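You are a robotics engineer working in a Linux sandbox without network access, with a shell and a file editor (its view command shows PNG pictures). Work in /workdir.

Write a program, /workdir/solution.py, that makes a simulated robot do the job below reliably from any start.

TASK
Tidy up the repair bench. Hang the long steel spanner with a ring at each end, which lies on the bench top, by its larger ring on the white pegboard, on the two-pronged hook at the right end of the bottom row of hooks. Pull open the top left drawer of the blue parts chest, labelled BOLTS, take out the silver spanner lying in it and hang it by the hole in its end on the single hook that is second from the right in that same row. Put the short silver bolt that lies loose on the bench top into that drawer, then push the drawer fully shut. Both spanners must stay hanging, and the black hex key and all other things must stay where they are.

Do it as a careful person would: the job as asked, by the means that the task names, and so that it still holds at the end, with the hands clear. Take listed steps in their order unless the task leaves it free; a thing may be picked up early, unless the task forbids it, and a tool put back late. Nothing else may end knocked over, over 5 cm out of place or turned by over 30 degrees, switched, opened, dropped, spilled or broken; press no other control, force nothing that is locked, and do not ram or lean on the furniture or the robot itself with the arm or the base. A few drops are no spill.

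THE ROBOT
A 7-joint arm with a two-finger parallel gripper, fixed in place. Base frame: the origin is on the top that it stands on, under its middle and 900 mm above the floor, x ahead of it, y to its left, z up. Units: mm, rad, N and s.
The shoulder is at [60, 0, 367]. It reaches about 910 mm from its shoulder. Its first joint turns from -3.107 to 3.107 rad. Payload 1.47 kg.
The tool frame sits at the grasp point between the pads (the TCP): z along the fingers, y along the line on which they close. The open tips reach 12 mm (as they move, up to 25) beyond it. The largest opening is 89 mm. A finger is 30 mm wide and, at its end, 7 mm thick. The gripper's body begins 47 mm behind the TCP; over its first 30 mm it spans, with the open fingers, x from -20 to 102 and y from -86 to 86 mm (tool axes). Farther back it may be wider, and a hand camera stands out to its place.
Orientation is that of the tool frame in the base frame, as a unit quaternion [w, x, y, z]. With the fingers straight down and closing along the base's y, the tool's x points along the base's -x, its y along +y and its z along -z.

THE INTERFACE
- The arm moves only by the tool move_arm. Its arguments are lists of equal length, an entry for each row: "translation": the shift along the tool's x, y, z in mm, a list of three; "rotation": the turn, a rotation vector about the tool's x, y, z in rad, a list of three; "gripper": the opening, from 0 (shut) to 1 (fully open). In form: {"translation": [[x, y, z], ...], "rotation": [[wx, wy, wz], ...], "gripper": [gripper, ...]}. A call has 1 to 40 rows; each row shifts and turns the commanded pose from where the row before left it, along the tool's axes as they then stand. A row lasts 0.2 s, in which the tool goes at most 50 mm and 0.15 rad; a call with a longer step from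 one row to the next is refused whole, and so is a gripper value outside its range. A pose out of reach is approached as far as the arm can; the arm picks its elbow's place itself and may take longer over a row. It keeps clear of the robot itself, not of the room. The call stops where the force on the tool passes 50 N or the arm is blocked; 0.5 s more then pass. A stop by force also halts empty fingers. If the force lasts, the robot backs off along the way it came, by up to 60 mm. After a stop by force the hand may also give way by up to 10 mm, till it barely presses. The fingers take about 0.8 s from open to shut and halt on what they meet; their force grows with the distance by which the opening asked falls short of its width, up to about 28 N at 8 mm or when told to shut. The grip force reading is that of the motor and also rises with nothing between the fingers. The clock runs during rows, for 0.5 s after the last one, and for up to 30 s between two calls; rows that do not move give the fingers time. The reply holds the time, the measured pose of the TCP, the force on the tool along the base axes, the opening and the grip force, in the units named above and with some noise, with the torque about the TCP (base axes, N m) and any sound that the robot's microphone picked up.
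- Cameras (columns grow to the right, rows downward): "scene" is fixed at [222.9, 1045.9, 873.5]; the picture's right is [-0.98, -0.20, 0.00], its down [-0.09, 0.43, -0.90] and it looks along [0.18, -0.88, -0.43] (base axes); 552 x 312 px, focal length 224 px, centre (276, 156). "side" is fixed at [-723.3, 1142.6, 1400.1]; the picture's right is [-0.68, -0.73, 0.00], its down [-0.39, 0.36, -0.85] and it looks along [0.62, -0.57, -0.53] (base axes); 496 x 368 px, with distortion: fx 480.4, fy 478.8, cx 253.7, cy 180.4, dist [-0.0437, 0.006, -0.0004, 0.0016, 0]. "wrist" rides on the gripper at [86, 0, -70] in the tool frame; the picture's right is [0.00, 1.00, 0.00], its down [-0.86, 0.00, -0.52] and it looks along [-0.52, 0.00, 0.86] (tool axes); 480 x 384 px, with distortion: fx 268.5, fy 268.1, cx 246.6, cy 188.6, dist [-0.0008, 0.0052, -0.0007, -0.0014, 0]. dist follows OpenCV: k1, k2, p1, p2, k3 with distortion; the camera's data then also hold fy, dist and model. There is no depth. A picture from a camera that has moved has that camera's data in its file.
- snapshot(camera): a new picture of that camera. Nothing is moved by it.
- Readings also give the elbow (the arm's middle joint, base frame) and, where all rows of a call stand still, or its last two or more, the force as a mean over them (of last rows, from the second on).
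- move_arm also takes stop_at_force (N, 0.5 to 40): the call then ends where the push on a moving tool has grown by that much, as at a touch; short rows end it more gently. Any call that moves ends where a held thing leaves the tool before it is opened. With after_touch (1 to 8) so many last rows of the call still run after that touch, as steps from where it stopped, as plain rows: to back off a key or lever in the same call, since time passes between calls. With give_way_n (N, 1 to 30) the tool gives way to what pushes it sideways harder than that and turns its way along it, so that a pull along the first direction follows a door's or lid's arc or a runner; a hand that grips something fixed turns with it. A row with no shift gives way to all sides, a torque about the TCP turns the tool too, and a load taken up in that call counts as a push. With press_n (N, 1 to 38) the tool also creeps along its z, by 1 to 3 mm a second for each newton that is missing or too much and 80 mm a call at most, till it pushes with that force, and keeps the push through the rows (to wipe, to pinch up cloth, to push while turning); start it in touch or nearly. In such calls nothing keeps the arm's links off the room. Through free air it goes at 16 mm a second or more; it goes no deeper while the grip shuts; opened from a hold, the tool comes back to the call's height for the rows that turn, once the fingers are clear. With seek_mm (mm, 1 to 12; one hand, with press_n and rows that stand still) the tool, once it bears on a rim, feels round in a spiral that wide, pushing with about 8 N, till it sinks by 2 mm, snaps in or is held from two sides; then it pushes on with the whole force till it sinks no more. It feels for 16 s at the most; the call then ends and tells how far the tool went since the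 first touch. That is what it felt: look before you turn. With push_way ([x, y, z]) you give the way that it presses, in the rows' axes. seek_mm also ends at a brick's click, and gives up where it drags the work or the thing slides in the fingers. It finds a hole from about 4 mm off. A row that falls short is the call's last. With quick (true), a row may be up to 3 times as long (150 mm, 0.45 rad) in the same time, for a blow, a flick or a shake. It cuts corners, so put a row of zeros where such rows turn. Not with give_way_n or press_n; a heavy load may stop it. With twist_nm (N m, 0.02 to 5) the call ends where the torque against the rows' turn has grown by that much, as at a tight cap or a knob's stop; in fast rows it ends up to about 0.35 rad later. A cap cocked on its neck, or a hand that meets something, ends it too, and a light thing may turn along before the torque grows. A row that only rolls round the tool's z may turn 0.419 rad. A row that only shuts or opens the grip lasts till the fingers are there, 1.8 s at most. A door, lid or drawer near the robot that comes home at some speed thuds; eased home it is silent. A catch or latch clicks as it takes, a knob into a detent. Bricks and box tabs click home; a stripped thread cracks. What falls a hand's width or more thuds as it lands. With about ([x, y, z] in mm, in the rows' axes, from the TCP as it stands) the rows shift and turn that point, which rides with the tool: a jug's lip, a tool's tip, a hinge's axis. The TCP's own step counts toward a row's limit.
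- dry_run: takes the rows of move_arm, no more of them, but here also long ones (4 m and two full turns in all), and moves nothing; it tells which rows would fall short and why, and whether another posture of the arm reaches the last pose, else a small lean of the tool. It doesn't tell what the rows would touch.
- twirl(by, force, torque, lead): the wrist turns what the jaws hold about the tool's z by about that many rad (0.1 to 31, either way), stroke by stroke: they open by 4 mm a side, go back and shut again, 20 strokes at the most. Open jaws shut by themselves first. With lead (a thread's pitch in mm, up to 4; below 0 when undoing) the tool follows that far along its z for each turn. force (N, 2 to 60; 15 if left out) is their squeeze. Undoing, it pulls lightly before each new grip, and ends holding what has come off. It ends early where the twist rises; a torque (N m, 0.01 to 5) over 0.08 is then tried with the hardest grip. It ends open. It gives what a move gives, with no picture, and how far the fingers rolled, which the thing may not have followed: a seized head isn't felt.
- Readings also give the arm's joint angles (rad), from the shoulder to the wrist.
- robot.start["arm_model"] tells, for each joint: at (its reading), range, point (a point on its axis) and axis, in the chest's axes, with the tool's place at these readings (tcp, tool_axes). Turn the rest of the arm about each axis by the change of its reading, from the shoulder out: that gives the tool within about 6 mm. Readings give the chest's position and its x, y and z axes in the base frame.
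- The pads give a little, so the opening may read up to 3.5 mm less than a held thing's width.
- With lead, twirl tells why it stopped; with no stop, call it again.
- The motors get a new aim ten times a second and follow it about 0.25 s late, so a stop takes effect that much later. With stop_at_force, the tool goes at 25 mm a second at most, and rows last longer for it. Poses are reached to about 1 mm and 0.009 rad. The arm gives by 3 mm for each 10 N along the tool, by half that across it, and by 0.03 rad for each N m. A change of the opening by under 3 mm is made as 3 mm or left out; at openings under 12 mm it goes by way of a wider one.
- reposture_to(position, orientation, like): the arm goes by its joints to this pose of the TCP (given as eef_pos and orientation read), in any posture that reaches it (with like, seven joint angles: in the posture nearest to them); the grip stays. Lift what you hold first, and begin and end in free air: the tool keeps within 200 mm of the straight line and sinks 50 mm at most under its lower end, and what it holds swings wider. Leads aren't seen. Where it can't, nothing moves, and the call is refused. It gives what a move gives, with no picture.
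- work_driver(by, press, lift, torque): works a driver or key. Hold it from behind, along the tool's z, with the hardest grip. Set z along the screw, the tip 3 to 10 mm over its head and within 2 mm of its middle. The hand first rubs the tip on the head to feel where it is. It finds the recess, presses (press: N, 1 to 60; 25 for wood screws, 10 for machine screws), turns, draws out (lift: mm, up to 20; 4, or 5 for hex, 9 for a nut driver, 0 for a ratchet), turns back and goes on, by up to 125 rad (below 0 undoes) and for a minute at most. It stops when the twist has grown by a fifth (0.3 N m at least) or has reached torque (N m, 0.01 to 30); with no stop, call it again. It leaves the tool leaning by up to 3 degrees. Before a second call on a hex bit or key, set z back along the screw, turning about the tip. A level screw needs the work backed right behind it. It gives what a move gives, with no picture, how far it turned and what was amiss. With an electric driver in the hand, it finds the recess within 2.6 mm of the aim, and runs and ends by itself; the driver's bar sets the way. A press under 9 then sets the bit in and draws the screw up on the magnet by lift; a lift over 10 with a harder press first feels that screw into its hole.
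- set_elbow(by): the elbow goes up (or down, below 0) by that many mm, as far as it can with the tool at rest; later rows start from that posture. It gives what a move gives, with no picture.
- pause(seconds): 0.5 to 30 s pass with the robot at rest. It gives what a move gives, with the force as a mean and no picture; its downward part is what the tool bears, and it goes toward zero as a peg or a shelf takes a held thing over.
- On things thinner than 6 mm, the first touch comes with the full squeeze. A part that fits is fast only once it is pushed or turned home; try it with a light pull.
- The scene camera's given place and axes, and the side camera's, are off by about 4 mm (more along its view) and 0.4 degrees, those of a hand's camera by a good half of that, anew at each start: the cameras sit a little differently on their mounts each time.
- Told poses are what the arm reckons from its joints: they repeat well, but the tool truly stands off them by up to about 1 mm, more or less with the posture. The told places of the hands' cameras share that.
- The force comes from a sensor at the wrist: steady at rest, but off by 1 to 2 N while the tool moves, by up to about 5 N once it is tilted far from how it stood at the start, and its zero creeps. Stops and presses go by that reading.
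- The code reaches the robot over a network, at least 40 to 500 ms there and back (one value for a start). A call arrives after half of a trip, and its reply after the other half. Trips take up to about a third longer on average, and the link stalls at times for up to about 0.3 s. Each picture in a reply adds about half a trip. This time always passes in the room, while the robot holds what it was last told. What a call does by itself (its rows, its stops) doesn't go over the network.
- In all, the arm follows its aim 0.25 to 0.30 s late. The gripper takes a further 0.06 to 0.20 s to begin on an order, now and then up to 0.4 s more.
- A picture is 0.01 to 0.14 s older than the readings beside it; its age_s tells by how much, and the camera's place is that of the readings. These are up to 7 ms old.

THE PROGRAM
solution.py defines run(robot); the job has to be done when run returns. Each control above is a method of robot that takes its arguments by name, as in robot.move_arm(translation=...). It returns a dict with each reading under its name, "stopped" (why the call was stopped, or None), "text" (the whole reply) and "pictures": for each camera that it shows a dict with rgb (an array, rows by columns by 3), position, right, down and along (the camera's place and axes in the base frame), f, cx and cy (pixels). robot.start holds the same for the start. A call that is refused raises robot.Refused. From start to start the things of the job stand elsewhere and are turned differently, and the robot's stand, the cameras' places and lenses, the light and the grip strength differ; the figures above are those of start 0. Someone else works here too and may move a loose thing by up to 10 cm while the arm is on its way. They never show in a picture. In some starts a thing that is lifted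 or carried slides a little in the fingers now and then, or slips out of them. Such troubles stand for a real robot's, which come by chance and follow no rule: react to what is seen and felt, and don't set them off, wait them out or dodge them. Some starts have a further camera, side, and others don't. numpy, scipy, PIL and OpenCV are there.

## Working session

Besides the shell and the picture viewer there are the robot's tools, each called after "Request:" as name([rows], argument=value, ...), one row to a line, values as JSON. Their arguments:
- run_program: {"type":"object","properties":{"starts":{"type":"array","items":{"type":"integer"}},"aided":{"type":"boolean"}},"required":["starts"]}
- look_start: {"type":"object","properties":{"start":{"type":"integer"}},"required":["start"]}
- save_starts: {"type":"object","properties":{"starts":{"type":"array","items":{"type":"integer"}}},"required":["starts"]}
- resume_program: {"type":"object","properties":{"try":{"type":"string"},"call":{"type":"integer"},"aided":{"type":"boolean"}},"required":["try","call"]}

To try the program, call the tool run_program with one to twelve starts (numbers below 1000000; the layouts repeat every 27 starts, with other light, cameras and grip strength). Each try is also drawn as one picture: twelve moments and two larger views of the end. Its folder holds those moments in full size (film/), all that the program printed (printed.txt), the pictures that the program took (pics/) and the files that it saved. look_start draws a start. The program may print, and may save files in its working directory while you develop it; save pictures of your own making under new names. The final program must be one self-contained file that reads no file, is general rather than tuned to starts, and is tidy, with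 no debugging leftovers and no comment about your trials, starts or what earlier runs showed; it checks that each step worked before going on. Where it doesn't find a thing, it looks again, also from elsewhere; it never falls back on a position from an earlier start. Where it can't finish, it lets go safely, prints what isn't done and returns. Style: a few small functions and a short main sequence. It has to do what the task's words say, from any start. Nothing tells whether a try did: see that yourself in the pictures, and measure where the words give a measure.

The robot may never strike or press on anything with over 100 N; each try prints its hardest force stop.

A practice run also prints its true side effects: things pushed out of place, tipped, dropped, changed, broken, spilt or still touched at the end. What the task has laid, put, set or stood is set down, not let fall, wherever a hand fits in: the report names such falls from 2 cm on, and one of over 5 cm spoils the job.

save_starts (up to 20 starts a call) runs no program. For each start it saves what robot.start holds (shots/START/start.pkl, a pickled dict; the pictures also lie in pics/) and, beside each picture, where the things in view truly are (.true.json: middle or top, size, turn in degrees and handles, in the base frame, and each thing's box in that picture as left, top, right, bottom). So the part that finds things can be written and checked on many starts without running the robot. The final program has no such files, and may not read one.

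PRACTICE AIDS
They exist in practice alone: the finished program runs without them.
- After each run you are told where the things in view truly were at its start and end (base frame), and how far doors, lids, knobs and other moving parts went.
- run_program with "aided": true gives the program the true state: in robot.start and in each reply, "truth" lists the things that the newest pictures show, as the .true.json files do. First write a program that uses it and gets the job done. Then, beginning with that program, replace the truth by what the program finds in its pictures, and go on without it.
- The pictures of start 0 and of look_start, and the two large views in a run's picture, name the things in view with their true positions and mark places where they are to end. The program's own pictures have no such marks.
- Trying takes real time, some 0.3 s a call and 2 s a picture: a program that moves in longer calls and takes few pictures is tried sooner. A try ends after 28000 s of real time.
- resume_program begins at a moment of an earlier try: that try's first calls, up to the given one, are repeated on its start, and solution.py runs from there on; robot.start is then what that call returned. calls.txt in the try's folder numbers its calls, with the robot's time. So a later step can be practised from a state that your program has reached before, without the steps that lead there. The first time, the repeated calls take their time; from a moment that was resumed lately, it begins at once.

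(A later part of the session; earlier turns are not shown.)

```bash
cd /workdir && cat dev/p_bot.py
```

```text
# ---------------------------------------------------------------- the robot

class Bot:
    """The robot, moved in the frame of the chest, with what it knows of the drawer and of the thing in its hand."""

    def __init__(self, robot):
        self.robot, self.arm, self.origin = robot, Arm(robot.start), np.eye(4)
        self.drawer, self.way_out = 0, []
        self.thing = self.taken = self.held = None  # what the hand holds, and its pose in the hand at first and now
        self.read(robot.start)
        self.asked, fingers = self.opening, finger_outline(self.opening)
        view = View(robot.start["pictures"]["wrist"], self.tool)
        self.lens = -refine([view], lambda *_: fingers, np.eye(4), (8, 6, 8, 0, 0, 0.01))[0][:3, 3]

    @property
    def pose(self):
        return np.linalg.inv(self.origin) @ self.tool

    @property
    def boxes(self):
        return ROOM + [OPEN_DRAWER] * bool(self.drawer > 10)

    def read(self, reply):
        """Take in a reply, and tell whether its call ran to the end."""
        self.tool = np.eye(4)
        self.tool[:3] = np.c_[Rotation.from_quat(np.roll(reply["orientation"], -1)).as_matrix(), reply["eef_pos"]]
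        self.joints, self.opening = np.array(reply["joint angles"]), reply["opening"]
        if self.thing and self.opening < 4:
            lost, self.thing = self.thing, None
            raise Failed(f"the {lost.name} slipped out of the fingers")
        return not reply.get("stopped")

    def picture(self):
        """A picture of the hand's camera, whose place is corrected by where the fingers show in it."""
        picture = dict(self.robot.snapshot(camera="wrist")["pictures"]["wrist"])
        picture["position"] = picture["position"] + self.tool[:3, :3] @ self.lens
        return picture

    def view(self):
        return View(self.picture(), self.origin)

    def grip(self, opening):
        self.asked = opening
        self.read(self.robot.move_arm(translation=[[0, 0, 0]], rotation=[[0, 0, 0]], gripper=[min(opening / 89, 1)]))

    def release(self, opening):
        self.thing = None
        self.grip(opening)

    def move(self, *poses, step=45, force=None, opening=None):
        """Go through the poses in rows of `step` mm, but only up to a touch of `force`. Tell whether none came."""
        path = [self.pose]
        for pose in poses:
            path += between(path[-1], pose, step, min(0.14, step / 50))
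        rows = [np.linalg.inv(a) @ b for a, b in zip(path, path[1:] + path[-1:])]
        openings = np.interp(np.arange(len(rows)), (-1, len(rows) - 2), (self.asked, opening or self.asked))
        self.asked = openings[-1]
        for k in range(0, len(rows), 40):
            part = np.array(rows[k:k + 40])
            if not self.read(self.robot.move_arm(
                    translation=part[:, :3, 3].tolist(), rotation=Rotation.from_matrix(part[:, :3, :3]).as_rotvec().tolist(),
                    gripper=np.minimum(openings[k:k + 40] / 89, 1).tolist(), **({"stop_at_force": force} if force else {}))):
                return False
        return True

    def go(self, *poses, **how):
        """A move that has to arrive."""
        if not self.move(*poses, **how) or apart(self.pose, poses[-1]) > 6:
            raise Failed("the hand did not get where it should")

    def touch(self, pose, way, force):
        """Feel along `way` for something that is expected at the pose, and tell how far beyond it that was."""
        if self.move(moved(pose, -7 * way), step=15, force=8) and self.move(moved(pose, 9 * way), step=1, force=force):
            raise Failed("the hand felt nothing where it should")
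        return (self.pose - pose)[:3, 3] @ way

    def back_out(self, gently=True):
        """Return to free air, from wherever on the way out the hand is."""
        if self.way_out:
            nearest = np.argmin([apart(pose, self.pose) for pose in self.way_out])
            self.go(*self.way_out[nearest:], step=25, force=15 if gently else None)
        self.way_out = []

    def travel(self, options, merits=0, boxes=None):
        """Go to the first pose of one option, in a posture that reaches its other poses too, and return its number.

        `boxes` are what the arm has to keep clear of at those poses, if that is not all that stands there now.
        """
        self.back_out()
        room, hand, merits = (np.linalg.inv(self.origin), self.boxes), HAND_BALLS, np.zeros(len(options)) + merits
        ahead, options = (room[0], boxes or self.boxes), [self.origin @ np.array(poses) for poses in options]
        if self.thing:
            along = np.outer(np.linspace(0, 2, 5), self.thing.middle)
            hand = np.r_[hand, np.c_[place(self.held, along), np.full(5, 22)]]
        for margin in (35, 30, 24, 16):
            goals = ((score + merit, number, posture) for number, (poses, merit) in enumerate(zip(options, merits))
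                     for score, posture in self.arm.postures(poses, self.joints, ahead, hand))
            goals = sorted(itertools.islice(goals, 30), key=lambda goal: -goal[0])
            if not goals:
                break
            best = (-np.inf, None, None)
            for score, number, posture in goals[:8]:
                path = score > best[0] and self.arm.route(self.joints, posture, room, hand, margin)
                if path:
                    detour = length(path) - length([path[0], path[-1]])
                    best = max(best, (score - 12 * detour, number, path), key=lambda choice: choice[0])
            _, number, path = best
            if path and self.follow(path, options[number][0]) and self.arm.prospect(self.joints[None], options[number], ahead) > 5:
                return number
            if path:
                merits[number] -= 20
        raise Failed("the arm found no way")

    def follow(self, path, last):
        """Take the joints along a path that ends at the tool pose `last`; tell whether they kept to it.

        Plain rows do that where the elbow follows by itself; elsewhere the arm is told its posture.
        """
        stages = [q for a, b in zip(path, path[1:]) for q in self.arm.stages(a, b)]
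        for posture in stages:
            tools, by_itself = self.arm.forward(np.linspace(self.joints, posture, 6)[1:])[0], self.joints[None]
            if posture is stages[-1]:
                tools[-1] = last
            for tool in tools:
                by_itself = self.arm.inverse(tool, by_itself, 5)[0]
            free = None
            if np.abs(by_itself - posture).max() > 0.06 and self.arm.elbow_height(posture[None]) > -30:
                turn = np.roll(Rotation.from_matrix(tools[-1, :3, :3]).as_quat(), 1)
                with contextlib.suppress(self.robot.Refused):
                    free = self.read(self.robot.reposture_to(position=tools[-1, :3, 3].tolist(),
                                                             orientation=turn.tolist(), like=posture.tolist()))
            if free is None:
                free = self.move(*np.linalg.inv(self.origin) @ tools, step=35)
            if not free or apart(self.tool, tools[-1]) > 8 or np.abs(self.joints - posture).max() > 0.3:
                return False
        return True
```

```bash
cd /workdir && cat dev/p_task.py
```

```text
# ---------------------------------------------------------------- finding, taking and setting down

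# Places to look from: the point looked at, the camera's distance, and the surface that is searched.
OVER_BENCH = [((-113, -150, 0), 480, BENCH_TOP), ((-60, -260, 0), 380, BENCH_TOP), ((-60, -70, 0), 380, BENCH_TOP),
              ((-400, -130, 0), 480, BENCH_TOP), ((220, -170, 0), 420, BENCH_TOP)]
OVER_CHEST = [((150, 50, 358), 300, CHEST_TOP)]
OVER_DRAWER = [((104, -75, 278), 260, DRAWER_FLOOR), ((104, -45, 278), 290, DRAWER_FLOOR)]


def look_at(bot, point, distance):
    """Bring the hand's camera over a point, with the fingers out of its way."""
    tools = [frame(point, 0.36 * way - UP, way) for way in map(heading, np.radians(range(0, 360, 45)))]
    bot.travel([[moved(tool, -tool[:3, :3] @ ((86, 0, -70) + distance * unit((-0.38, 0, 0.92))))] for tool in tools])
    if not bot.thing and bot.opening < 80:
        bot.grip(89)


def find_bench(bot):
    """Set the robot's frame to that of the parts chest."""
    pictures = list(bot.robot.start["pictures"].values())

    def fit(origin, spread, trials):
        bot.origin, score = refine([View(picture, np.eye(4)) for picture in pictures], chest_outline, origin, spread, trials)
        return score > 0.22

    for _ in range(3):
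        if fit(locate_bench(pictures), (150, 45, 0, 0, 0, 0.13), 8000):
            bot.go(moved(bot.pose, IN * min(0, -60 - bot.pose[1, 3])))
            look_at(bot, *OVER_BENCH[0][:2])
            pictures.append(bot.picture())
            if fit(bot.origin, (25, 25, 0, 0, 0, 0.07), 3000):
                return
        else:
            bot.move(moved(bot.pose, 30 * bot.pose[:3, 0]), force=5)
            pictures.append(bot.picture())
    raise Failed("the bench and the parts chest were not found")


def search(bot, thing, lookouts, misses=()):
    """Where the thing lies, and a view of it; `misses` are poses at which a closer look did not show it."""
    for point, distance, surface in lookouts:
        with contextlib.suppress(Failed):
            look_at(bot, point, distance)
        view = bot.view()
        for rough, likeness in candidates(view, thing, surface, 4):
            if surface is BENCH_TOP and (likeness < 0.8 or box_distance(place(rough, thing.middle), ROOM[1:3]) < -25):
                continue
            for pose, score in either_way(view, thing, rough, 7):
                if score - 0.15 * sum(apart(pose, miss) < 15 for miss in misses) > 0.45:
                    return pose, view
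    raise Failed(f"the {thing.name} was not found")


def head_for(bot, grips):
    """Bring the hand over the best of the grips that the arm can carry out, and return that one."""
    grips = sorted(grips, key=lambda grip: -grip.merit)
    return grips[bot.travel([[backed(g.tool, 130), g.tool, *g.onward] for g in grips], [3 * g.merit for g in grips])]


def see_again(bot, thing, pose, near):
    pose, score = fit_thing(bot.view(), thing, pose, near)
    if score < 0.35:
        raise Failed(f"the {thing.name} does not show where it was")
    return pose


def straddle(bot, thing, pose, grip):
    """Bring the open fingers down beside the thing, looking on the way."""
    offset = np.linalg.inv(pose) @ grip.tool
    seen, score = either_way(bot.view(), thing, pose, 6)[0]
    if score < 0.5 or seen[:3, 0] @ pose[:3, 0] < 0:
        raise Failed(f"the {thing.name} does not lie as it seemed to")
    bot.way_out = [backed(seen @ offset, 130)]
    bot.grip(grip.opening)
    bot.go(backed(seen @ offset, 110), backed(seen @ offset, 35), step=15, force=8)
    tool = (seen if grip.stroke else see_again(bot, thing, seen, 4)) @ offset
    if bot.touch(tool, tool[:3, 2], 4) < -4:
        raise Failed(f"a finger landed on something beside the {thing.name}")
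    bot.move(moved(bot.pose, 0.9 * UP))


def close_on(bot, thing, width, held):
    opening = bot.asked
    bot.grip(0)
    if abs(bot.opening - width) > 4.5:
        bot.grip(opening)
        raise Failed(f"the fingers missed the {thing.name}")
    bot.thing, bot.held, bot.taken = thing, held, held


def plan_grips(bot, thing, pose, view, tried):
    """The ways to take the thing, best far from the tool poses `tried`, and the edge to which they lead a spanner."""
    cluttered, boxes = clutter(view, thing, pose), bot.boxes[1:] if pose[2, 3] < CHEST[2] else ROOM[2:]
    grips = drawer_grips(thing, pose) if in_drawer(pose) else open_grips(thing, pose, cluttered, bot.origin, boxes)
    grips = [grip._replace(merit=grip.merit - sum(max(0, 30 - np.linalg.norm((grip.tool - tool)[:2, 3])) for tool in tried))
             for grip in grips]
    if thing is BOLT:
        return grips, None
    edge = free_edge(thing, pose, cluttered, bot.origin)
    return [grip._replace(onward=grip.onward or way_to_edge(thing, np.linalg.inv(grip.tool) @ pose, grip.tool, edge))
            for grip in grips], edge


def pick_up(bot, thing, lookouts):
    """Find the thing and take it by its sides; a bolt in the drawer is left there. Return the edge for a spanner."""
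    misses, tried = [], []
    for _ in range(8):
        pose, view = search(bot, thing, lookouts, misses)
        if in_drawer(pose) and thing is BOLT:
            return None
        grips, edge = plan_grips(bot, thing, pose, view, tried)
        try:
            grip = head_for(bot, grips)
            tried.append(grip.tool)
            straddle(bot, thing, pose, grip)
        except Failed as trouble:
            print(f"Trouble: {trouble}")
            misses.append(pose)
        else:
            if not grip.stroke:
                close_on(bot, thing, grip.width, np.linalg.inv(grip.tool) @ pose)
                return edge
            bot.move(*sweep(bot.pose, grip), force=10, opening=grip.width)
            bot.way_out = [backed(bot.pose, 130)]
            bot.grip(bot.opening + 5)
        bot.back_out()
    raise Failed(f"the {thing.name} could not be taken")


def let_down(bot, tool):
    """Lower what the hand holds till it rests, at about that tool pose, and let it go."""
    if bot.touch(tool, tool[:3, 2], 4) < -30:
        raise Failed(f"the {bot.thing.name} met something on its way down")
    bot.release(bot.opening + 12)


def lay_at_edge(bot, edge):
    """Lay the spanner down with its ring end standing out over the edge, and return its pose."""
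    *path, above, away = way_to_edge(bot.thing, bot.held, bot.pose, edge)
    bot.way_out = []
    bot.go(*path, step=25)
    tool = moved(path[-1], -7 * UP)
    pose, bot.way_out = tool @ bot.held, [above, away]
    let_down(bot, tool)
    return pose


def take_deeply(bot, thing, pose, edge, wanted):
    """Take the end that stands out over the edge with the whole pads, leaning about as `wanted`."""
    leans = wanted + np.array([0, 0.1, -0.1, 0.2, 0.4])
    lean = leans[bot.travel([deep_grip(pose, edge, lean) for lean in leans], -300 * np.abs(leans - wanted))]
    away, above, *_ = deep_grip(pose, edge, lean)
    bot.way_out = [above, away]
    bot.go(above, step=25, opening=thing.width + 14)
    pose = see_again(bot, thing, pose, 5)
    *_, near, tool = deep_grip(pose, edge, lean)
    if bot.move(near, step=15, force=8):
        bot.move(tool, step=3, force=4)
    close_on(bot, thing, thing.width, np.linalg.inv(bot.pose) @ pose)
    bot.back_out(gently=False)


def set_down(bot, spots, boxes):
    """Lay what the hand holds at one of the spots (a point and a yaw)."""
    grips = [Grip(0, bot.thing.lying(*spot) @ np.linalg.inv(bot.held), round(bot.opening) + 12) for spot in spots]
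    tool = head_for(bot, roomy(grips, boxes, 3, 12)).tool
    bot.way_out = [backed(tool, 130)]
    let_down(bot, tool)
    bot.back_out()


# ---------------------------------------------------------------- hanging

def upright(position, pitch=0, swing=0, tilt=0):
    """A spanner with its ring at the top. The ring's axis is raised by `pitch`; the shank is swung to the right round
    that axis and then lowered by `tilt`."""
    pose = frame(position, UP * np.sin(pitch) - IN * np.cos(pitch), UP)
    pose[:3, :3] = pose[:3, :3] @ Rotation.from_euler("ZY", (swing, -tilt)).as_matrix()
    return pose


def threading(hook, bend, side, swing, tilt):
    """The poses that take a ring down over the tip of the prong on that side, round its bend and along it."""
    bend, steep, swing = bend + 1.25 * side * hook.spread * RIGHT, np.arctan2(TIP[2], -TIP[1]), side * swing
    return [upright(bend + 1.7 * TIP, steep, swing, tilt), upright(bend + 0.5 * TIP, steep, swing, tilt),
            upright(bend + (0, 0.7, 1.2), 0.6, swing), upright(bend + 5 * PRONG, 0.3, swing),
            upright(bend + 6 * PRONG, 0.25), upright(bend + hook.depth * PRONG, 0.06)]


def stations(hook, side, swing, aside):
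    """A pose low in front of the pegboard, then the poses from which the hook is looked at on both sides of the ring."""
    middle = upright(hook.bend + TIP - 55 * IN, 0, side * swing)
    return [upright(hook.bend - (side * aside, 120, 240), 1.1, side * swing)] + [
        middle @ moved(np.eye(4), (15, way * (50 + hook.spread), 0)) for way in (side, -side)]


def carrying(bot, poses, step):
    """The tool poses that take the held spanner through the poses, in steps of `step` mm at its ring."""
    poses = [bot.pose @ bot.held, *poses]
    return [pose @ np.linalg.inv(bot.held) for a, b in zip(poses, poses[1:]) for pose in between(a, b, step, step / 70)]


def see_hold(bot):
    """See how the spanner sits in the fingers, in which it may have slid or tipped; return that view."""
    picture, fits = bot.picture(), []
    along = bot.taken[0, 3] * RIGHT
    pieces, between_pads = bot.thing.pieces + along, bot.taken @ moved(np.eye(4), -along)
    for sunk, tipped, doubt in ((1, 0.03, 0), (12, 0.03, 0.15), (1, 0.9, 0.17)):
        pose, score = refine([View(picture, bot.tool)], lambda *_: pieces[pieces[:, 0, 0] > 16], between_pads,
                             (10, 1.5, sunk, 0.04, tipped, 0.04))
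        fits.append((score - doubt, pose @ moved(np.eye(4), along)))
    score, held = max(fits, key=lambda fit: fit[0])
    if score < 0.35:
        raise Failed(f"the {bot.thing.name} does not show in the fingers as it should")
    bot.held = held
    return View(picture, bot.origin)


def see_hook(views, hook, bend, near):
    spread = (near, near, min(near, 6), 0, 0, 0.02)
    pose, score = refine(views, functools.partial(hook_outline, hook=hook), moved(np.eye(4), bend), spread, 3000)
    if score < 0.33:
        raise Failed("the hook does not show")
    return pose[:3, 3]


def aim_at_hook(bot, hook):
    """Look at the hook and the held ring from both sides, then from over the tip; return the ring's way onto the hook."""
    side = np.sign(np.linalg.inv(bot.origin)[0, 3] - hook.bend[0])
    ways = sorted(itertools.product((0, 0.5, 0.95, -0.5), hook.tilts, (0, 150)), key=lambda way: abs(way[0]) + 10 * way[1])
    options = [stations(hook, side, swing, aside) + threading(hook, hook.bend, side, swing, tilt) for swing, tilt, aside in ways]
    *way, aside = ways[bot.travel(options @ np.linalg.inv(bot.held), [-10 * abs(way[0]) - 100 * way[1] for way in ways])]
    views = []
    for station in stations(hook, side, way[0], aside)[1:]:
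        bot.go(station @ np.linalg.inv(bot.held), step=20)
        views.append(see_hold(bot))
    bend = see_hook(views, hook, hook.bend, 14)
    over = threading(hook, bend, side, *way)[0]
    bot.way_out = carrying(bot, [moved(over, -40 * IN)], 8)[::-1]
    bot.go(*carrying(bot, [moved(over, -40 * IN), over], 8))
    views.append(see_hold(bot))
    return threading(hook, see_hook(views, hook, bend, 3), side, *way)


def thread(bot, poses):
    path = carrying(bot, poses, 2)
    bot.way_out = path[::-1] + bot.way_out
    if not bot.move(*path, force=4) or apart(bot.pose, path[-1]) > 4:
        raise Failed(f"the {bot.thing.name} caught on the hook")


def lower_onto_hook(bot, thing, poses):
    """Thread the ring on, lower it till the hook bears it, and let it go. A touch on the prong tells its true height."""
    bend = poses[1][:3, 3] - 0.5 * TIP
    down = [moved(poses[1], -share * TIP) for share in np.arange(0, 1.5, 0.02)]
    resting = down[np.argmax(gaps(down, circle(0, thing.hole, -thing.rest), [(bend, bend + 30 * IN)]) < ROD)]
    thread(bot, [poses[0], moved(resting, 7 * unit(TIP))])
    bot.touch(resting @ np.linalg.inv(bot.held), -unit(TIP), 2.5)
    bot.held = np.linalg.inv(bot.pose) @ resting
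    thread(bot, poses[2:])
    if bot.move(moved(bot.pose, -UP * (thing.hole + 4)), step=1, force=3):
        raise Failed(f"the hook does not bear the {thing.name}")
    bot.release(36)


def hangs(bot, thing, ring, tool):
    """Whether the spanner shows, from one of a few places in front of that tool pose, on the prong that has `ring`."""
    for side in (0, 40, -40):
        bot.go(moved(tool, (side, -110, 0)), opening=89)
        expected = upright(ring - UP * (thing.hole - 2))
        if refine([bot.view()], lambda *_: thing.pieces, expected, (6, 6, 30, 0.25, 0.1, 0.1), 3000)[1] > 0.35:
            return True
    return False


def hang(bot, thing, hook, lookouts):
    """Hang a spanner by its ring. For a far hook it is taken with the hand leaning back, which gains reach."""
    if not bot.thing:
        far = np.linalg.norm(place(bot.origin, hook.bend) - bot.arm.points[0]) > 680
        edge = pick_up(bot, thing, lookouts)
        take_deeply(bot, thing, lay_at_edge(bot, edge), edge, -0.62 if far else -0.42)
    poses = aim_at_hook(bot, hook)
    try:
        lower_onto_hook(bot, thing, poses)
    except Failed as trouble:
        if bot.thing:
            raise
        print(f"Trouble: {trouble}")
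    bot.way_out = [moved(bot.pose, -60 * IN)]
    bot.back_out()
    if not hangs(bot, thing, poses[-1][:3, 3], poses[-1] @ np.linalg.inv(bot.held)):
        raise Failed(f"the {thing.name} does not show on its hook")


# ---------------------------------------------------------------- the drawer

def knob_grip(out):
    """The tool pose that holds the knob, slantwise from above, when the drawer is so far out."""
    return frame(KNOB + (0, -8.5 - out, 6), IN * np.sin(0.7) - UP * np.cos(0.7), -IN)


def see_drawer(bot):
    """See how far the drawer is out. While it is shut, the chest's corner shows and gives the chest's place closely."""
    start = bot.pose
    for side, near in ((0, 20), (-40, 20), (40, 20), (0, TRAVEL)):
        bot.go(moved(start, side * RIGHT), opening=89)
        picture = bot.picture()
        if bot.drawer < 10:
            origin, score = refine([View(picture, np.eye(4))], corner_outline, bot.origin, (12, 12, 3, 0, 0, 0.03), 3000)
            if score < 0.45:
                continue
            bot.origin = origin
        pose, score = refine([View(picture, bot.origin)], drawer_outline, moved(np.eye(4), -bot.drawer * IN), (3, near, 0, 0, 0, 0))
        if score > 0.3 and -4 < -pose[1, 3] < TRAVEL + 8:
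            bot.drawer = -pose[1, 3]
            return
    raise Failed("the drawer's front does not show")


def slide_drawer(bot, goal):
    """Take the knob, and pull or push the drawer to the end of its travel."""
    bot.travel([[backed(knob_grip(bot.drawer), 100), knob_grip(bot.drawer), knob_grip(goal), backed(knob_grip(goal), 100)]],
               boxes=ROOM)
    see_drawer(bot)
    grip, way = knob_grip(bot.drawer), -IN if goal else IN
    bot.go(backed(grip, 35), opening=45)
    bot.way_out = [backed(grip, 100)]
    bot.move(grip, step=10, force=8)
    bot.grip(0)
    end, home = moved(bot.pose, (bot.drawer - goal) * IN), False
    for beyond, step, force in ((-8, 15, 38), (14, 2, 12), (14, 2, 25), (14, 2, 38)):
        if abs(bot.opening - KNOB_WIDTH) < 4 and not home:
            stopped = not bot.move(moved(end, beyond * way), step=step, force=force)
            bot.drawer = goal + (end - bot.pose)[1, 3]
            home = stopped and (bot.pose - end)[:3, 3] @ way > -3
    bot.way_out = [backed(bot.pose, 100)]
    bot.grip(45)
    bot.back_out()
    see_drawer(bot)
    if not home or abs(bot.drawer - goal) > 5:
        raise Failed(f"the drawer is {bot.drawer:.0f} mm out")


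def stow_bolt(bot):
    if not bot.thing:
        pick_up(bot, BOLT, OVER_BENCH + OVER_DRAWER + OVER_CHEST)
    if bot.thing:
        points = DRAWER_MOUTH + np.outer((0, -12, 12), IN)
        set_down(bot, itertools.product(points, np.radians(range(0, 360, 30))), DRAWER_WALLS)
    search(bot, BOLT, OVER_DRAWER)


# ---------------------------------------------------------------- the job

def put_aside(bot):
    """Lay what the hand holds on the widest bare patch of the bench."""
    look_at(bot, *OVER_BENCH[0][:2])
    view, xs, ys = bot.view(), np.arange(-400, 200, 4.0), np.arange(-380, 60, 4.0)
    rgb = flat_map(view, cv2.GaussianBlur(view.rgb, (0, 0), 1), 0, xs, ys)
    tint, points = rgb / (rgb.sum(-1, keepdims=True) + 30), np.dstack(np.meshgrid(xs, ys, [0]))
    wood = np.abs(tint - np.median(tint[tint[..., 0] > 0.4], axis=0)).sum(-1) < 0.1
    free = ndimage.distance_transform_edt(np.pad(wood & (box_distance(points + KNOB * UP, bot.boxes) > 0), 1))[1:-1, 1:-1]
    point = points.reshape(-1, 3)[free.argmax()]
    set_down(bot, [(point, yaw) for yaw in np.radians(range(0, 360, 30))], bot.boxes[1:])


def recover(bot, afresh):
    """Get back to free air, without the thing if that holds the hand back; to begin `afresh`, also empty the hand."""
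    with contextlib.suppress(Failed, bot.robot.Refused):
        try:
            bot.back_out()
        except Failed:
            bot.release(bot.opening + 12)
            bot.way_out = [backed(bot.pose, 100)]
            bot.back_out()
        if afresh and bot.thing:
            put_aside(bot)


def persist(bot, step):
    """Try a step several times, now and then with a new grip; tell whether it worked."""
    for attempt in range(1, 10):
        try:
            step()
            return True
        except (Failed, bot.robot.Refused) as trouble:
            print(f"Trouble: {trouble}")
        recover(bot, afresh=attempt % 3 == 0)
    return False


def run(robot):
    bot = Bot(robot)
    steps = {"find the bench": lambda: find_bench(bot),
             "hang the ring spanner": lambda: hang(bot, RING_SPANNER, DOUBLE_HOOK, OVER_BENCH + OVER_CHEST),
             "open the drawer": lambda: slide_drawer(bot, TRAVEL),
             "hang the silver spanner": lambda: hang(bot, SILVER_SPANNER, SINGLE_HOOK, OVER_DRAWER + OVER_CHEST + OVER_BENCH),
             "put the bolt into the drawer": lambda: stow_bolt(bot),
             "shut the drawer": lambda: slide_drawer(bot, 0)}
    for number, step in enumerate(steps.values()):
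        if not persist(bot, step):
            print("Not done: " + "; ".join(list(steps)[number:]))
            return
    print("The bench is tidy.")
```

```bash
cd /workdir && cat dev/p_vis.py dev/p_find.py dev/z_log.py; ls dev; ls runs | tail -30
```

```text
# ---------------------------------------------------------------- pictures

class View:
    """A picture, and where the points of one frame (`origin`, a pose in the base frame) fall in it."""

    def __init__(self, picture, origin):
        left, _, right = np.linalg.svd([picture["right"], picture["down"], picture["along"]])
        self.axes = left @ right @ origin[:3, :3]
        self.eye = place(np.linalg.inv(origin), picture["position"])
        self.focal = np.array([picture["f"], picture.get("fy", picture["f"])])
        self.centre = np.array([picture["cx"], picture["cy"]]) - 0.5
        self.dist = picture.get("dist", np.zeros(5))
        self.rgb = np.asarray(picture["rgb"], np.float32)
        self.fields = {}

    def project(self, points):
        x, y, depth = np.moveaxis(((points - self.eye) @ self.axes.T).astype(np.float32), -1, 0)
        x, y = (np.clip(v / np.maximum(depth, 1), -2, 2) for v in (x, y))
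        k1, k2, p1, p2, k3 = map(float, self.dist)
        r = x * x + y * y
        gain = 1 + r * (k1 + r * (k2 + r * k3)) + 2 * (p1 * y + p2 * x)
        return (np.stack([x * gain + p2 * r, y * gain + p1 * r], -1) * self.focal + self.centre).astype(np.float32)

    def sample(self, image, points):
        """The image's values at points (rows, columns, 3); zero outside the picture."""
        return cv2.remap(image, self.project(points), None, cv2.INTER_LINEAR)

    def fit(self, pieces, blur):
        """How well each outline (outlines, pieces, 2 ends, 3) lies on edges: a value for each piece, 1 at best."""
        if blur not in self.fields:
            self.fields[blur] = edge_field(self.rgb, blur)
        ends = self.project(pieces)
        field = cv2.remap(self.fields[blur], (ends[:, :, 0] + ends[:, :, 1]) / 2, None, cv2.INTER_LINEAR)
        return (field * doubled(ends[:, :, 1] - ends[:, :, 0])).sum(-1)


def doubled(way):
    """The direction of a line as (cos, sin) of twice its angle, the same for both of its senses."""
    x, y = way[..., 0], way[..., 1]
    return np.stack([x * x - y * y, 2 * x * y], -1) / (x * x + y * y + 1e-9)[..., None]


def edge_field(rgb, blur):
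    """The doubled direction of the edges, weighted by a strength that levels off."""
    level = cv2.GaussianBlur(np.sqrt(rgb + 4), (0, 0), 0.7)
    dx, dy = cv2.Sobel(level, -1, 1, 0) / 8, cv2.Sobel(level, -1, 0, 1) / 8
    power = (dx * dx + dy * dy).mean(-1)
    field = np.dstack([(dy * dy - dx * dx).mean(-1), -2 * (dx * dy).mean(-1)]) / ((power + 0.012) ** 0.78)[..., None]
    return cv2.GaussianBlur(field, (0, 0), blur) if blur else field


def polyline(corners, step):
    """A line through the corners, cut into short pieces."""
    corners = np.asarray(corners, float)
    runs = [np.linspace(a, b, int(np.linalg.norm(b - a) / step) + 2) for a, b in zip(corners, corners[1:])]
    return np.concatenate([np.stack([run[:-1], run[1:]], 1) for run in runs])


def circle(x, radius, z, first=0, last=360):
    angles = np.radians(np.linspace(first, last, int(np.radians(last - first) * radius / 1.3) + 2))
    return np.c_[x + radius * np.cos(angles), radius * np.sin(angles), np.full(len(angles), z)]


def posed(pose, changes):
    """The pose after each change: a shift and a rotation vector, in the pose's own axes."""
    poses = np.tile(np.eye(4), (len(changes), 1, 1))
    poses[:, :3, :3], poses[:, :3, 3] = Rotation.from_rotvec(changes[:, 3:]).as_matrix(), changes[:, :3]
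    return pose @ poses


def refine(views, outline, pose, spread, trials=1500):
    """The pose, within about `spread` (3 shifts, 3 turns) of the given one, where the outline best meets the edges."""
    random, outlines = np.random.default_rng(0), [outline(view, pose) for view in views]

    def score(changes, blur):
        poses = posed(pose, changes).astype(np.float32)
        return np.concatenate([view.fit((pieces.reshape(-1, 3).astype(np.float32) @ poses[:, :3, :3].transpose(0, 2, 1)
                                         + poses[:, None, :3, 3]).reshape(len(poses), -1, 2, 3), blur)
                               for view, pieces in zip(views, outlines)], 1).mean(1)

    spread = np.asarray(spread, float)
    best = random.uniform(-1, 1, (trials, 6)) * spread
    for blur in (3, 2, 2, 1, 1, 1, 0, 0, 0, 0):
        elite = best[np.argsort(-score(best, blur))[:20]]
        steps = elite[random.integers(20, size=400)] - elite[random.integers(20, size=400)]
        steps = steps * random.random((400, 1)) + random.normal(0, 0.005 + 0.015 * blur, (400, 6)) * spread
        best = np.clip(np.r_[np.zeros((1, 6)), elite, elite[random.integers(20, size=400)] + steps], -1.3 * spread, 1.3 * spread)
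    scores = score(best, 0)
    return posed(pose, best[[scores.argmax()]])[0], scores.max()


def flat_map(view, image, height, xs, ys):
    """The image as it lies on the level plane at that height, over a grid."""
    return view.sample(image, np.dstack([*np.meshgrid(xs, ys), np.full((len(ys), len(xs)), height)]))


def warmth(view):
    """High on wood, near zero on grey and below zero on blue."""
    red, _, blue = cv2.split(cv2.GaussianBlur(view.rgb, (0, 0), 0.8))
    return (red - blue) / (red + blue + 15)


def bare(view):
    """Near one where the picture shows anything but wood."""
    return np.clip((0.34 - warmth(view)) * 7, 0, 1)


def locate_bench(pictures):
    """The rough pose of the chest's front left foot, from where its blue top and the wooden bench top show."""
    cell, grid = 15, np.arange(-1500, 1501, 15.0)
    views = [View(picture, np.eye(4)) for picture in pictures]
    blue = sum(flat_map(v, np.clip((-warmth(v) - 0.1) * 12, -0.5, 1), CHEST[2], grid, grid) for v in views)
    wood = sum(flat_map(v, np.clip((warmth(v) - 0.3) * 12, -0.5, 1), 0, grid, grid) for v in views)
    x, y = np.meshgrid(*[np.arange(-66, 67) * cell] * 2)
    best = (-np.inf, None)
    for yaw in np.radians(np.arange(0, 360, 3)):
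        right, back = x * np.cos(yaw) + y * np.sin(yaw), y * np.cos(yaw) - x * np.sin(yaw)
        score = 0
        for image, low, high, rim in ((blue, (0, 0), CHEST[:2], 45), (wood, BENCH[0], BENCH[1], 90)):
            outside = np.maximum.reduce([low[0] - right, right - high[0], low[1] - back, back - high[1]])
            inner, outer = outside < 0, (outside >= 0) & (outside < rim)
            template = inner / inner.sum() - 0.5 * outer / outer.sum()
            score = score + cv2.filter2D(image, -1, template.astype(np.float32), borderType=cv2.BORDER_CONSTANT)
        score[np.hypot(*np.meshgrid(grid, grid)) > 1000] = -np.inf
        row, column = np.unravel_index(score.argmax(), score.shape)
        if score[row, column] > best[0]:
            best = score[row, column], frame((grid[column], grid[row], 0), UP, np.array([np.cos(yaw), np.sin(yaw), 0]))
    return best[1]


def finger_outline(opening):
    y = opening / 2
    one = np.r_[polyline([(15.7, y + 7.2, -3), (15.7, y + 7.2, 9)], 0.9), polyline([(15.7, y + 6, 10), (15.7, y + 2, 10)], 0.3),
                polyline([(12, y, 10.6), (-12, y, 10.6)], 1.8), polyline([(-14.1, y, 9), (-14.1, y, -22)], 2.3)]
    return np.r_[one, one * [1, -1, 1]]


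def chest_outline(view, pose):
    """The edges of the chest that the camera can see, and those of the bench top."""
    eye, size = place(np.linalg.inv(pose), view.eye), np.array(CHEST)
    corners = [np.array(c) for c in itertools.product((0, 1), repeat=3)]
    lines = [polyline([a * size, b * size], 12) for a, b in itertools.combinations(corners, 2) if np.abs(a - b).sum() == 1
             and ((a == b) & np.where(a == 1, eye > size, eye < 0)).any()]
    (left, front), (right, back) = BENCH
    return np.concatenate(lines + [polyline([(0, back, 0), (left, back, 0), (left, front, 0), (right, front, 0), (right, 0, 0)], 30)])


def rod_outline(view, pose, rods, radius):
    """The two sides of each straight rod, as the camera sees them."""
    eye, sides = place(np.linalg.inv(pose), view.eye), []
    for a, b, step in rods:
        aside = radius * unit(np.cross(np.subtract(b, a), a - eye))
        sides += [polyline([a + sign * aside, b + sign * aside], step) for sign in (1, -1)]
    return np.concatenate(sides)


def hook_outline(view, pose, hook):
    bends = np.outer(np.unique((-hook.spread, hook.spread)), RIGHT)
    return rod_outline(view, pose, [rod for b in bends for rod in ((b + TIP, b, 1.5), (b, b + hook.length * PRONG, 4))], ROD)


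def drawer_outline(view, pose):
    """The label and the knob of the top left drawer."""
    label = polyline([(59.3, -2, 317), (148.7, -2, 317), (148.7, -2, 339), (59.3, -2, 339), (59.3, -2, 317)], 4)
    return np.r_[label, polyline(circle(0, 8.8, 0)[:, [0, 2, 1]] + KNOB, 4), rod_outline(view, pose, [(KNOB, KNOB + 20 * IN, 2)], 8.8)]


def corner_outline(view, pose):
    """The chest's top left corner, with the drawer under the top left one."""
    edges = [polyline([(-1, 0, 150), (-1, 0, 358), (250, 0, 358)], 5), polyline([(10, 0, 353.5), (250, 0, 353.5)], 5)]
    return np.concatenate(edges + [drawer_outline(view, pose) - 90 * UP])


# ======== development only
import pickle, sys, time
np.set_printoptions(precision=1, suppress=True, linewidth=200)
_S = {"views": [], "fits": [], "calls": [], "holds": []}
def LOG(*a):
    with open("dbg.txt", "a") as f: print(*a, file=f)
def _who(d=2):
    f = sys._getframe(d); names = []
    while f and len(names) < 3:
        if f.f_code.co_name not in ("w", "<lambda>", "persist", "run", "_run", "<listcomp>", "picture", "view", "fit_thing", "either_way", "_see_hold"): names.append(f.f_code.co_name)
        f = f.f_back
    return "<".join(names[:2])
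def _pp(T): return f"{T[:3,3]} yaw {np.degrees(yaw_of(T)):.1f}"
_refine = refine
def refine(views, outline, pose, spread, trials=1500):
    P, s = _refine(views, outline, pose, spread, trials)
    D = np.linalg.inv(pose) @ P
    LOG(f"   FIT#{len(_S['fits'])}", _who(), f"score {s:.2f}", "at", _pp(P), "d", D[:3, 3], np.degrees(Rotation.from_matrix(D[:3, :3]).as_rotvec()))
    _S["fits"].append((_who(), s, [(np.uint8(v.rgb), v.project(place(P, outline(v, pose)))) for v in views[-3:]]))
    return P, s
_cand = candidates
def candidates(view, thing, surface, count):
    c = _cand(view, thing, surface, count)
    LOG("   CAND", thing.name, *[f"| {_pp(p)} {s:.2f}" for p, s in c[:3]])
    return c
class _R:
    def __init__(s, r): s.r, s.start, s.Refused, s.n, s.bot = r, r.start, r.Refused, 0, None
    def __getattr__(s, name):
        def w(**k):
            try: r = getattr(s.r, name)(**k)
            except s.Refused as e:
                LOG("REFUSED", name, str(e)[:150], np.round(k.get("like", 0), 2).tolist()); raise
            s.n += 1; b = s.bot
            if s.n > 520: raise RuntimeError("too many calls")
            if name == "snapshot":
                _S["views"].append((s.n, _who(), b.origin, b.tool, b.lens, r))
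                for t in r.get("truth", []):
                    if t["name"] in ("19 mm ring spanner", "spanner", "axle bolt"):
                        LOG("     truth", t["name"], place(np.linalg.inv(b.origin), t["centre"]), round(t["yaw"] - np.degrees(yaw_of(b.origin))), t.get("tilt"))
                return r
            _S['calls'].append((s.n, name, _who(), k, {a: v for a, v in r.items() if a not in ('pictures', 'truth')}, b.origin, b.drawer, b.thing and b.thing.name, b.held))
            extra = [f"{a}: {str(v)[:90]}" for a, v in r.items() if "reach" in a or "sound" in a or "heard" in a]
            q = np.round(r["joint angles"], 1).tolist()
            LOG(s.n, f"{r['time_s']:.0f}s", _who(), len(k["translation"]) if name == "move_arm" else "R", place(np.linalg.inv(b.origin), r["eef_pos"]),
                "F", b.origin[:3, :3].T @ r["contact_force"], "op", r["opening"], r["finger_force"], q if name != "move_arm" else "", (r["stopped"] or "")[:75], *extra)
            return r
        return w
_see_hold = see_hold
def see_hold(bot):
    v = _see_hold(bot); r = _S["views"][-1][5]
    t = [t for t in r.get("truth", []) if t["name"] == {"ring spanner": "19 mm ring spanner", "silver spanner": "spanner"}[bot.thing.name]]
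    mid = place(bot.tool @ bot.held, bot.thing.middle)
    LOG("   HOLD ring in tool", bot.held[:3, 3], "pitch %.1f" % np.degrees(np.arcsin(bot.held[2, 0])), *[f"true-believed (tool) {bot.tool[:3, :3].T @ (x['centre'] - mid)}" for x in t])
    return v
_touch = Bot.touch
def _t(self, pose, way, force):
    r = _touch(self, pose, way, force); LOG("   TOUCH", _who(), "%.1f" % r); return r
Bot.touch = _t
_init = Bot.__init__
def _i(self, robot):
    robot.bot = self; _init(self, robot)
Bot.__init__ = _i
_print = print
def print(*a, **k):
    _print(*a, **k)
    if "file" not in k: LOG("PRINT", *a)
_run = run
def run(robot):
    r = _R(robot)
    try: _run(r)
    finally:
        pickle.dump(_S, open("log.pkl", "wb")); LOG("cpu", time.process_time())
bak013
crops.py
ed.py
ex1.py
ex2.py
ex3.py
ex4.py
ex_lib.py
ex_lib2.py
lg.py
offl.py
p_arm.py
p_bot.py
p_find.py
p_grasp.py
p_head.py
p_task.py
p_things.py
p_vis.py
rep.py
rep2.py
showfits.py
sim.py
simdbg.py
simdbg2.py
simdbg3.py
sims.sh
simsbg.sh
t_bolt.py
t_bolt2.py
t_cal.py
t_calls.py
t_col.py
t_com.py
t_dr.py
t_dr2.py
t_dr3.py
t_edge.py
t_edge2.py
t_flip.py
t_frame.py
t_frame2.py
t_frame3.py
t_g4.py
t_grasp.py
t_grasp2.py
t_grasp3.py
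t_holds.py
t_hook.py
t_lean.py
t_nw.py
t_plan.py
t_plan2.py
t_rep.py
t_rep2.py
t_rep3.py
t_rep4.py
t_rep5.py
t_rep6.py
t_things.py
t_things2.py
t_wall.py
util.py
z_log.py
011_start0
011_start1
011_start3
011_start4
012_start0
012_start2
012_start3
012_start4
013_start0
013_start1
013_start11
013_start12
013_start20
013_start21
013_start4
013_start9
014_start20
014_start21
015_start0
015_start20
015_start21
015_start9
016_start28
016_start29
016_start30
016_start31
016_start32
016_start38
016_start39
016_start42
```

```bash
cd /workdir && cat dev/sim.py 2>/dev/null | head -250; cat dev/simsbg.sh; cat dev/rep2.py
```

```text
"""kinematic stand-in for the robot: sim.py first last [seed] [trouble]"""
import sys,time,types,traceback; sys.path.insert(0,'/workdir'); sys.path.insert(0,'/workdir/dev')
import final as F
from final import *
from util import start
np.set_printoptions(precision=2,suppress=True,linewidth=200)
SIL={2:(71,-158,206),4:(72,-177,124),9:(70,-157,6),12:(63,-186,194),13:(64,-211,184),15:(98,-179,244),17:(67,-199,-28),18:(69,-214,-3),20:(46,-177,58),21:(71,-178,-51),26:(71,-180,-119)}
class Refused(Exception): pass
class Fake:
    Refused=Refused
    def __init__(s,i,seed,trouble):
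        s.start,B,th=start(i); s.C=moved(B,B[:3,:3]@(-37,-140.4,0)); s.arm=Arm(s.start); s.arm.low[[3,5]]=0.3,-1.6
        s.q=np.array(s.start['joint angles']); s.op=89.; s.held=None; s.rng=np.random.default_rng(seed*100+i); s.trouble=trouble
        s.T=s.arm.forward(s.q[None])[0][0]; s.notes=[]; s.far={}; s.low=(99,''); s.n=s.nr=0; s.t=0
        s.world={}
        for thing,name,nom in ((RING_SPANNER,'19 mm ring spanner',(-45,-220,90)),(BOLT,'axle bolt',(-160,-290,0))):
            t=th.get(name); p,yaw=(place(np.linalg.inv(s.C),t['centre']),np.radians(t['yaw'])-yaw_of(s.C)) if t else (np.r_[nom[:2],0],np.radians(nom[2]))
            if thing is RING_SPANNER and trouble and s.rng.random()<.5: yaw+=np.pi
            s.world[thing]=thing.lying(p*(1,1,0),yaw)
            if trouble: s.scatter(thing,100)
        u,n,yaw=SIL.get(i%27,(68,-206,0)); s.world[SILVER_SPANNER]=SILVER_SPANNER.lying(np.array([u+37,n+140.4,278]),np.radians(yaw))
        if trouble>1: s.in_drawer()
    def in_drawer(s):
        while 1:
            P=SILVER_SPANNER.lying(np.array([104+s.rng.normal(0,15),-55+s.rng.normal(0,20),278]),s.rng.uniform(0,6.28))
            if box_distance(place(P,SILVER_SPANNER.loops[0]),DRAWER_WALLS).min()>0: s.world[SILVER_SPANNER]=P; return
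    def scatter(s,thing,d):
        P=s.world[thing]
        for _ in range(300):
            Q=thing.lying(thing.under(P,-thing.middle[0])*(1,1,0)+heading(s.rng.uniform(0,7))*d*s.rng.random()**.5,yaw_of(P)+s.rng.normal(0,.4))
            X=place(Q,thing.loops[0])
            if box_distance(X,ROOM[1:3]).min()>5 and box_distance(place(s.C,X),STAND).min()>5 and X[:,1].min()>-395: s.world[thing]=Q; return
    def reply(s,stopped=None):
        s.n+=1
        return dict(eef_pos=s.T[:3,3].copy(),orientation=np.roll(Rotation.from_matrix(s.T[:3,:3]).as_quat(),1),opening=s.op,stopped=stopped,**{'joint angles':s.q.copy()})
    def check(s,q):
        f=sys._getframe(2); names=[]
        while f and len(names)<4: names.append(f.f_code.co_name); f=f.f_back
        boxes=ROOM if 'slide_drawer' in names else s.bot.boxes
        c=s.arm.clearance(q,(np.linalg.inv(s.C),boxes),HAND_BALLS[:3]); k=c.argmin()
        if c[k]<s.low[0] and s.n>1:
            cen,rad=s.arm.balls(q[[k]],HAND_BALLS[:3]); what='self'
            for j,b in list(enumerate(boxes))+[('stand',0)]:
                d=box_distance(cen[0,5:],STAND)-rad[5:]+15 if j=='stand' else box_distance(place(np.linalg.inv(s.C),cen[0,7:]),[b])-rad[7:]
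                if d.min()<c[k]+.01: what=f'box {j} ball {d.argmin()+(5 if j=="stand" else 7)}'
            s.low=(round(c[k]),what,'<'.join(names))
    def out(s,q):
        m=(np.linalg.inv(s.C)@s.arm.forward(q)[0]@s.held[1]@np.r_[s.held[0].middle,1])[:,:3]; m=m[m[:,2]>90]
        if len(m): s.far[s.held[0].name[0]]=min(s.far.get(s.held[0].name[0],0),round(m[:,1].min()))
    def snapshot(s,camera): return dict(pictures=dict(wrist=s.start['pictures']['wrist']))
    def move_arm(s,translation,rotation,gripper,stop_at_force=None):
        stopped=None; qs=[]
        for k,(t,w,g) in enumerate(zip(translation,rotation,gripper)):
            if (stop_at_force==3 and k>=5) or (stop_at_force==12 and k>=4): stopped='touch'; break
            T=posed(s.T,np.r_[t,w][None])[0]; q,good=s.arm.inverse(T,s.q[None],8); s.q=q[0]; qs.append(s.q); s.t+=.2
            s.T=T if good[0] else s.arm.forward(q)[0][0]
            if not good[0] and apart(s.T,T)>3: s.notes.append('short %s'%s.q); break
        s.t+=.7; s.check(np.array(qs)); P=np.linalg.inv(s.C)@s.T
        if s.held:
            s.world[s.held[0]]=P@s.held[1]; s.out(np.array(qs))
            if g>0:
                thing=s.held[0]; s.held=None; s.op=g*89
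            elif s.trouble and s.n-s.held[2]<1.5 and s.rng.random()<.3:
                thing=s.held[0]; s.world[thing]=s.held[3]; s.held=None; s.op=0; stopped='slip'
                s.in_drawer() if in_drawer(s.world[thing]) else s.scatter(thing,30)
        elif g==0:
            s.op=17.6 if abs(P[2,3]-304)<3 and P[1,2]>.6 and abs(P[0,3]-104)<2 and abs(P[0,2])<.01 else 0
            for thing,Q in s.world.items():
                if np.linalg.norm(place(Q,thing.middle)-P[:3,3])<60 and not s.op:
                    s.held=thing,np.linalg.inv(P)@Q,s.n,Q; s.op=thing.width if abs(P[:3,1]@Q[:3,0])<.5 else 37
        else: s.op=g*89
        return s.reply(stopped)
    def reposture_to(s,position,orientation,like):
        T=np.eye(4); T[:3]=np.c_[Rotation.from_quat(np.roll(orientation,-1)).as_matrix(),position]
        q=s.arm.inverse(T,np.array([like])+s.rng.normal(0,.04,7),10)[0]; e=s.arm.forward(q)[1][0,3,2]-min(T[2,3],570); s.nr+=1; s.t+=2
        if e<-30: s.notes.append('low elbow %.0f'%e)
        s.check(np.linspace(s.q,q[0],8)); s.held and s.out(np.linspace(s.q,q[0],8)); s.q,s.T=q[0],T
        return s.reply()
def fake_map(R,xs,ys):
    P=np.dstack(np.meshgrid(xs,ys,[0])); free=(box_distance(place(R.C,P),STAND)>20)&(box_distance(P,[((-240,-130,-1),(-150,-60,1)),((50,-340,-1),(250,-290,1))])>0)
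    for Q in R.world.values():
        if Q[2,3]<20: free&=np.linalg.norm(P-Q[:3,3],axis=-1)>30
    return np.where(free[...,None],(200.,150,70),(50.,50,50))
def fake_clutter(R,thing):
    def f(ground,xs,ys):
        P=place(ground,np.dstack(np.meshgrid(xs,ys,[0]))); bad=(box_distance(place(R.C,P),STAND)<3)|(box_distance(P,[((-240,-130,-1),(-150,-60,1)),((50,-340,-1),(250,-290,1))])<0)
        for t,Q in R.world.items():
            if t is not thing and Q[2,3]<20: bad|=np.linalg.norm(P-place(Q,t.middle),axis=-1)<15
        return bad.mean()
    return f
class V:
    rgb=np.zeros((4,4,3))
    def sample(s,im,p): return np.zeros(p.shape[:2])
def simulate(i,seed,trouble):
    R=Fake(i,seed,trouble); said=[]
    F.refine=lambda views,outline,pose,spread,trials=0:(pose,1.)
    F.locate_bench=lambda p:R.C; F.View=lambda *a:V(); F.clutter=lambda v,thing,pose:fake_clutter(R,thing); F.flat_map=lambda v,im,h,xs,ys:fake_map(R,xs,ys)
    F.either_way=lambda v,thing,pose,near:[(pose,1.)]
    def candidates(view,thing,surface,count):
        P=R.world[thing]; cam=place(np.linalg.inv(R.T)@R.C,place(P,thing.middle))-(86,0,-70)
        return [(P,1.2)] if abs(P[2,3]-thing.rest-surface[0][2])<3 and unit(cam)@(-.52,0,.86)>.8 else []
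    F.candidates=candidates
    def touch(b,pose,way,force): b.move(pose,step=15); return 0
    Bot.touch=touch
    def sweep2(first,stroke):
        P=R.world[SILVER_SPANNER]; mid=SILVER_SPANNER.under(P,-SILVER_SPANNER.middle[0])
        if stroke.opening==stroke.width: mid[1]=-59; yaw=yaw_of(P); R.notes.append('rake')
        else:
            way=stroke.onward[0][:3,0]*np.sign(stroke.onward[0][:3,0]@P[:3,0]); yaw=np.arctan2(np.sign(way[1])*np.sin(.8),np.sign(way[0])*np.cos(.8)); mid=DRAWER_MOUTH+(0,4,0)
        R.world[SILVER_SPANNER]=SILVER_SPANNER.lying(mid,yaw)
        return sweep(first,stroke)
    F.sweep=sweep2
    def init(b,r): R.bot=b; INIT(b,r)
    Bot.__init__=init
    def say(t):
        e=sys.exc_info()[2]; where='<'.join(f.name for f in traceback.extract_tb(e)[::-1][:4]) if e else ''
        if 'slipped' not in t: said.append(t.replace('Trouble: ','')+(' @'+where if where else ''))
    F.print=say
    t=time.process_time(); F.run(R)
    out=[f'{k}x{len(list(g))}' for k,g in itertools.groupby(said[:-1]+R.notes)]
    print(i,seed,'base',np.linalg.inv(R.C)[:2,3].round().tolist(),'OK' if 'tidy' in said[-1] else said[-1],f'calls {R.n} rep {R.nr} t {R.t:.0f} cpu {time.process_time()-t:.0f} clr',R.low,R.far,*out,flush=True)
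    return R
INIT=Bot.__init__
if __name__=='__main__':
    import os
    if 'LEAN' in os.environ: F.LEAN[:]=eval(os.environ['LEAN'])
    for i in eval(sys.argv[1]): simulate(i,int(sys.argv[2]),int(sys.argv[3]))
export OMP_NUM_THREADS=1 OPENBLAS_NUM_THREADS=1; cd /workdir
timeout 3000 python dev/sim.py "list($1)[0::2]" $2 $3 > /tmp/s0.txt 2>&1 &
timeout 3000 python dev/sim.py "list($1)[1::2]" $2 $3 > /tmp/s1.txt 2>&1; wait
cat /tmp/s0.txt /tmp/s1.txt | sed 's/<<lambda>//g; s/; put the bolt.*drawer calls/ calls/; s/\.0//g' | sort -n | cut -c1-${4:-260}
import sys,re,glob
for run in sorted(glob.glob('/workdir/runs/'+sys.argv[1])):
    L=open(run+'/dbg.txt').read().splitlines(); n='0'; out=[]; low={}
    for l in L:
        m=re.match(r'(\d+) \d+s',l)
        if m: n=m.group(1)
        m=re.match(r'\s+FIT#(\d+) (\w+)<\S* score (\S+)',l)
        if m and m.group(2) in('fit','see_again','see_hook','hangs','see_drawer'): low[m.group(2)]=min(low.get(m.group(2),9),float(m.group(3)))
        m=re.match(r'\s+TOUCH (\w+)\S* (\S+)',l)
        if m and 'lower' in m.group(1): out.append('T'+m.group(2))
        if l.startswith(('PRINT','REFUSED')) and 'tidy' not in l: out.append(f'[{n}] {l[6:70].replace("Trouble: ","")}')
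    print(run.split('/')[-1],*out[:9],low,L[-1][:8])
```

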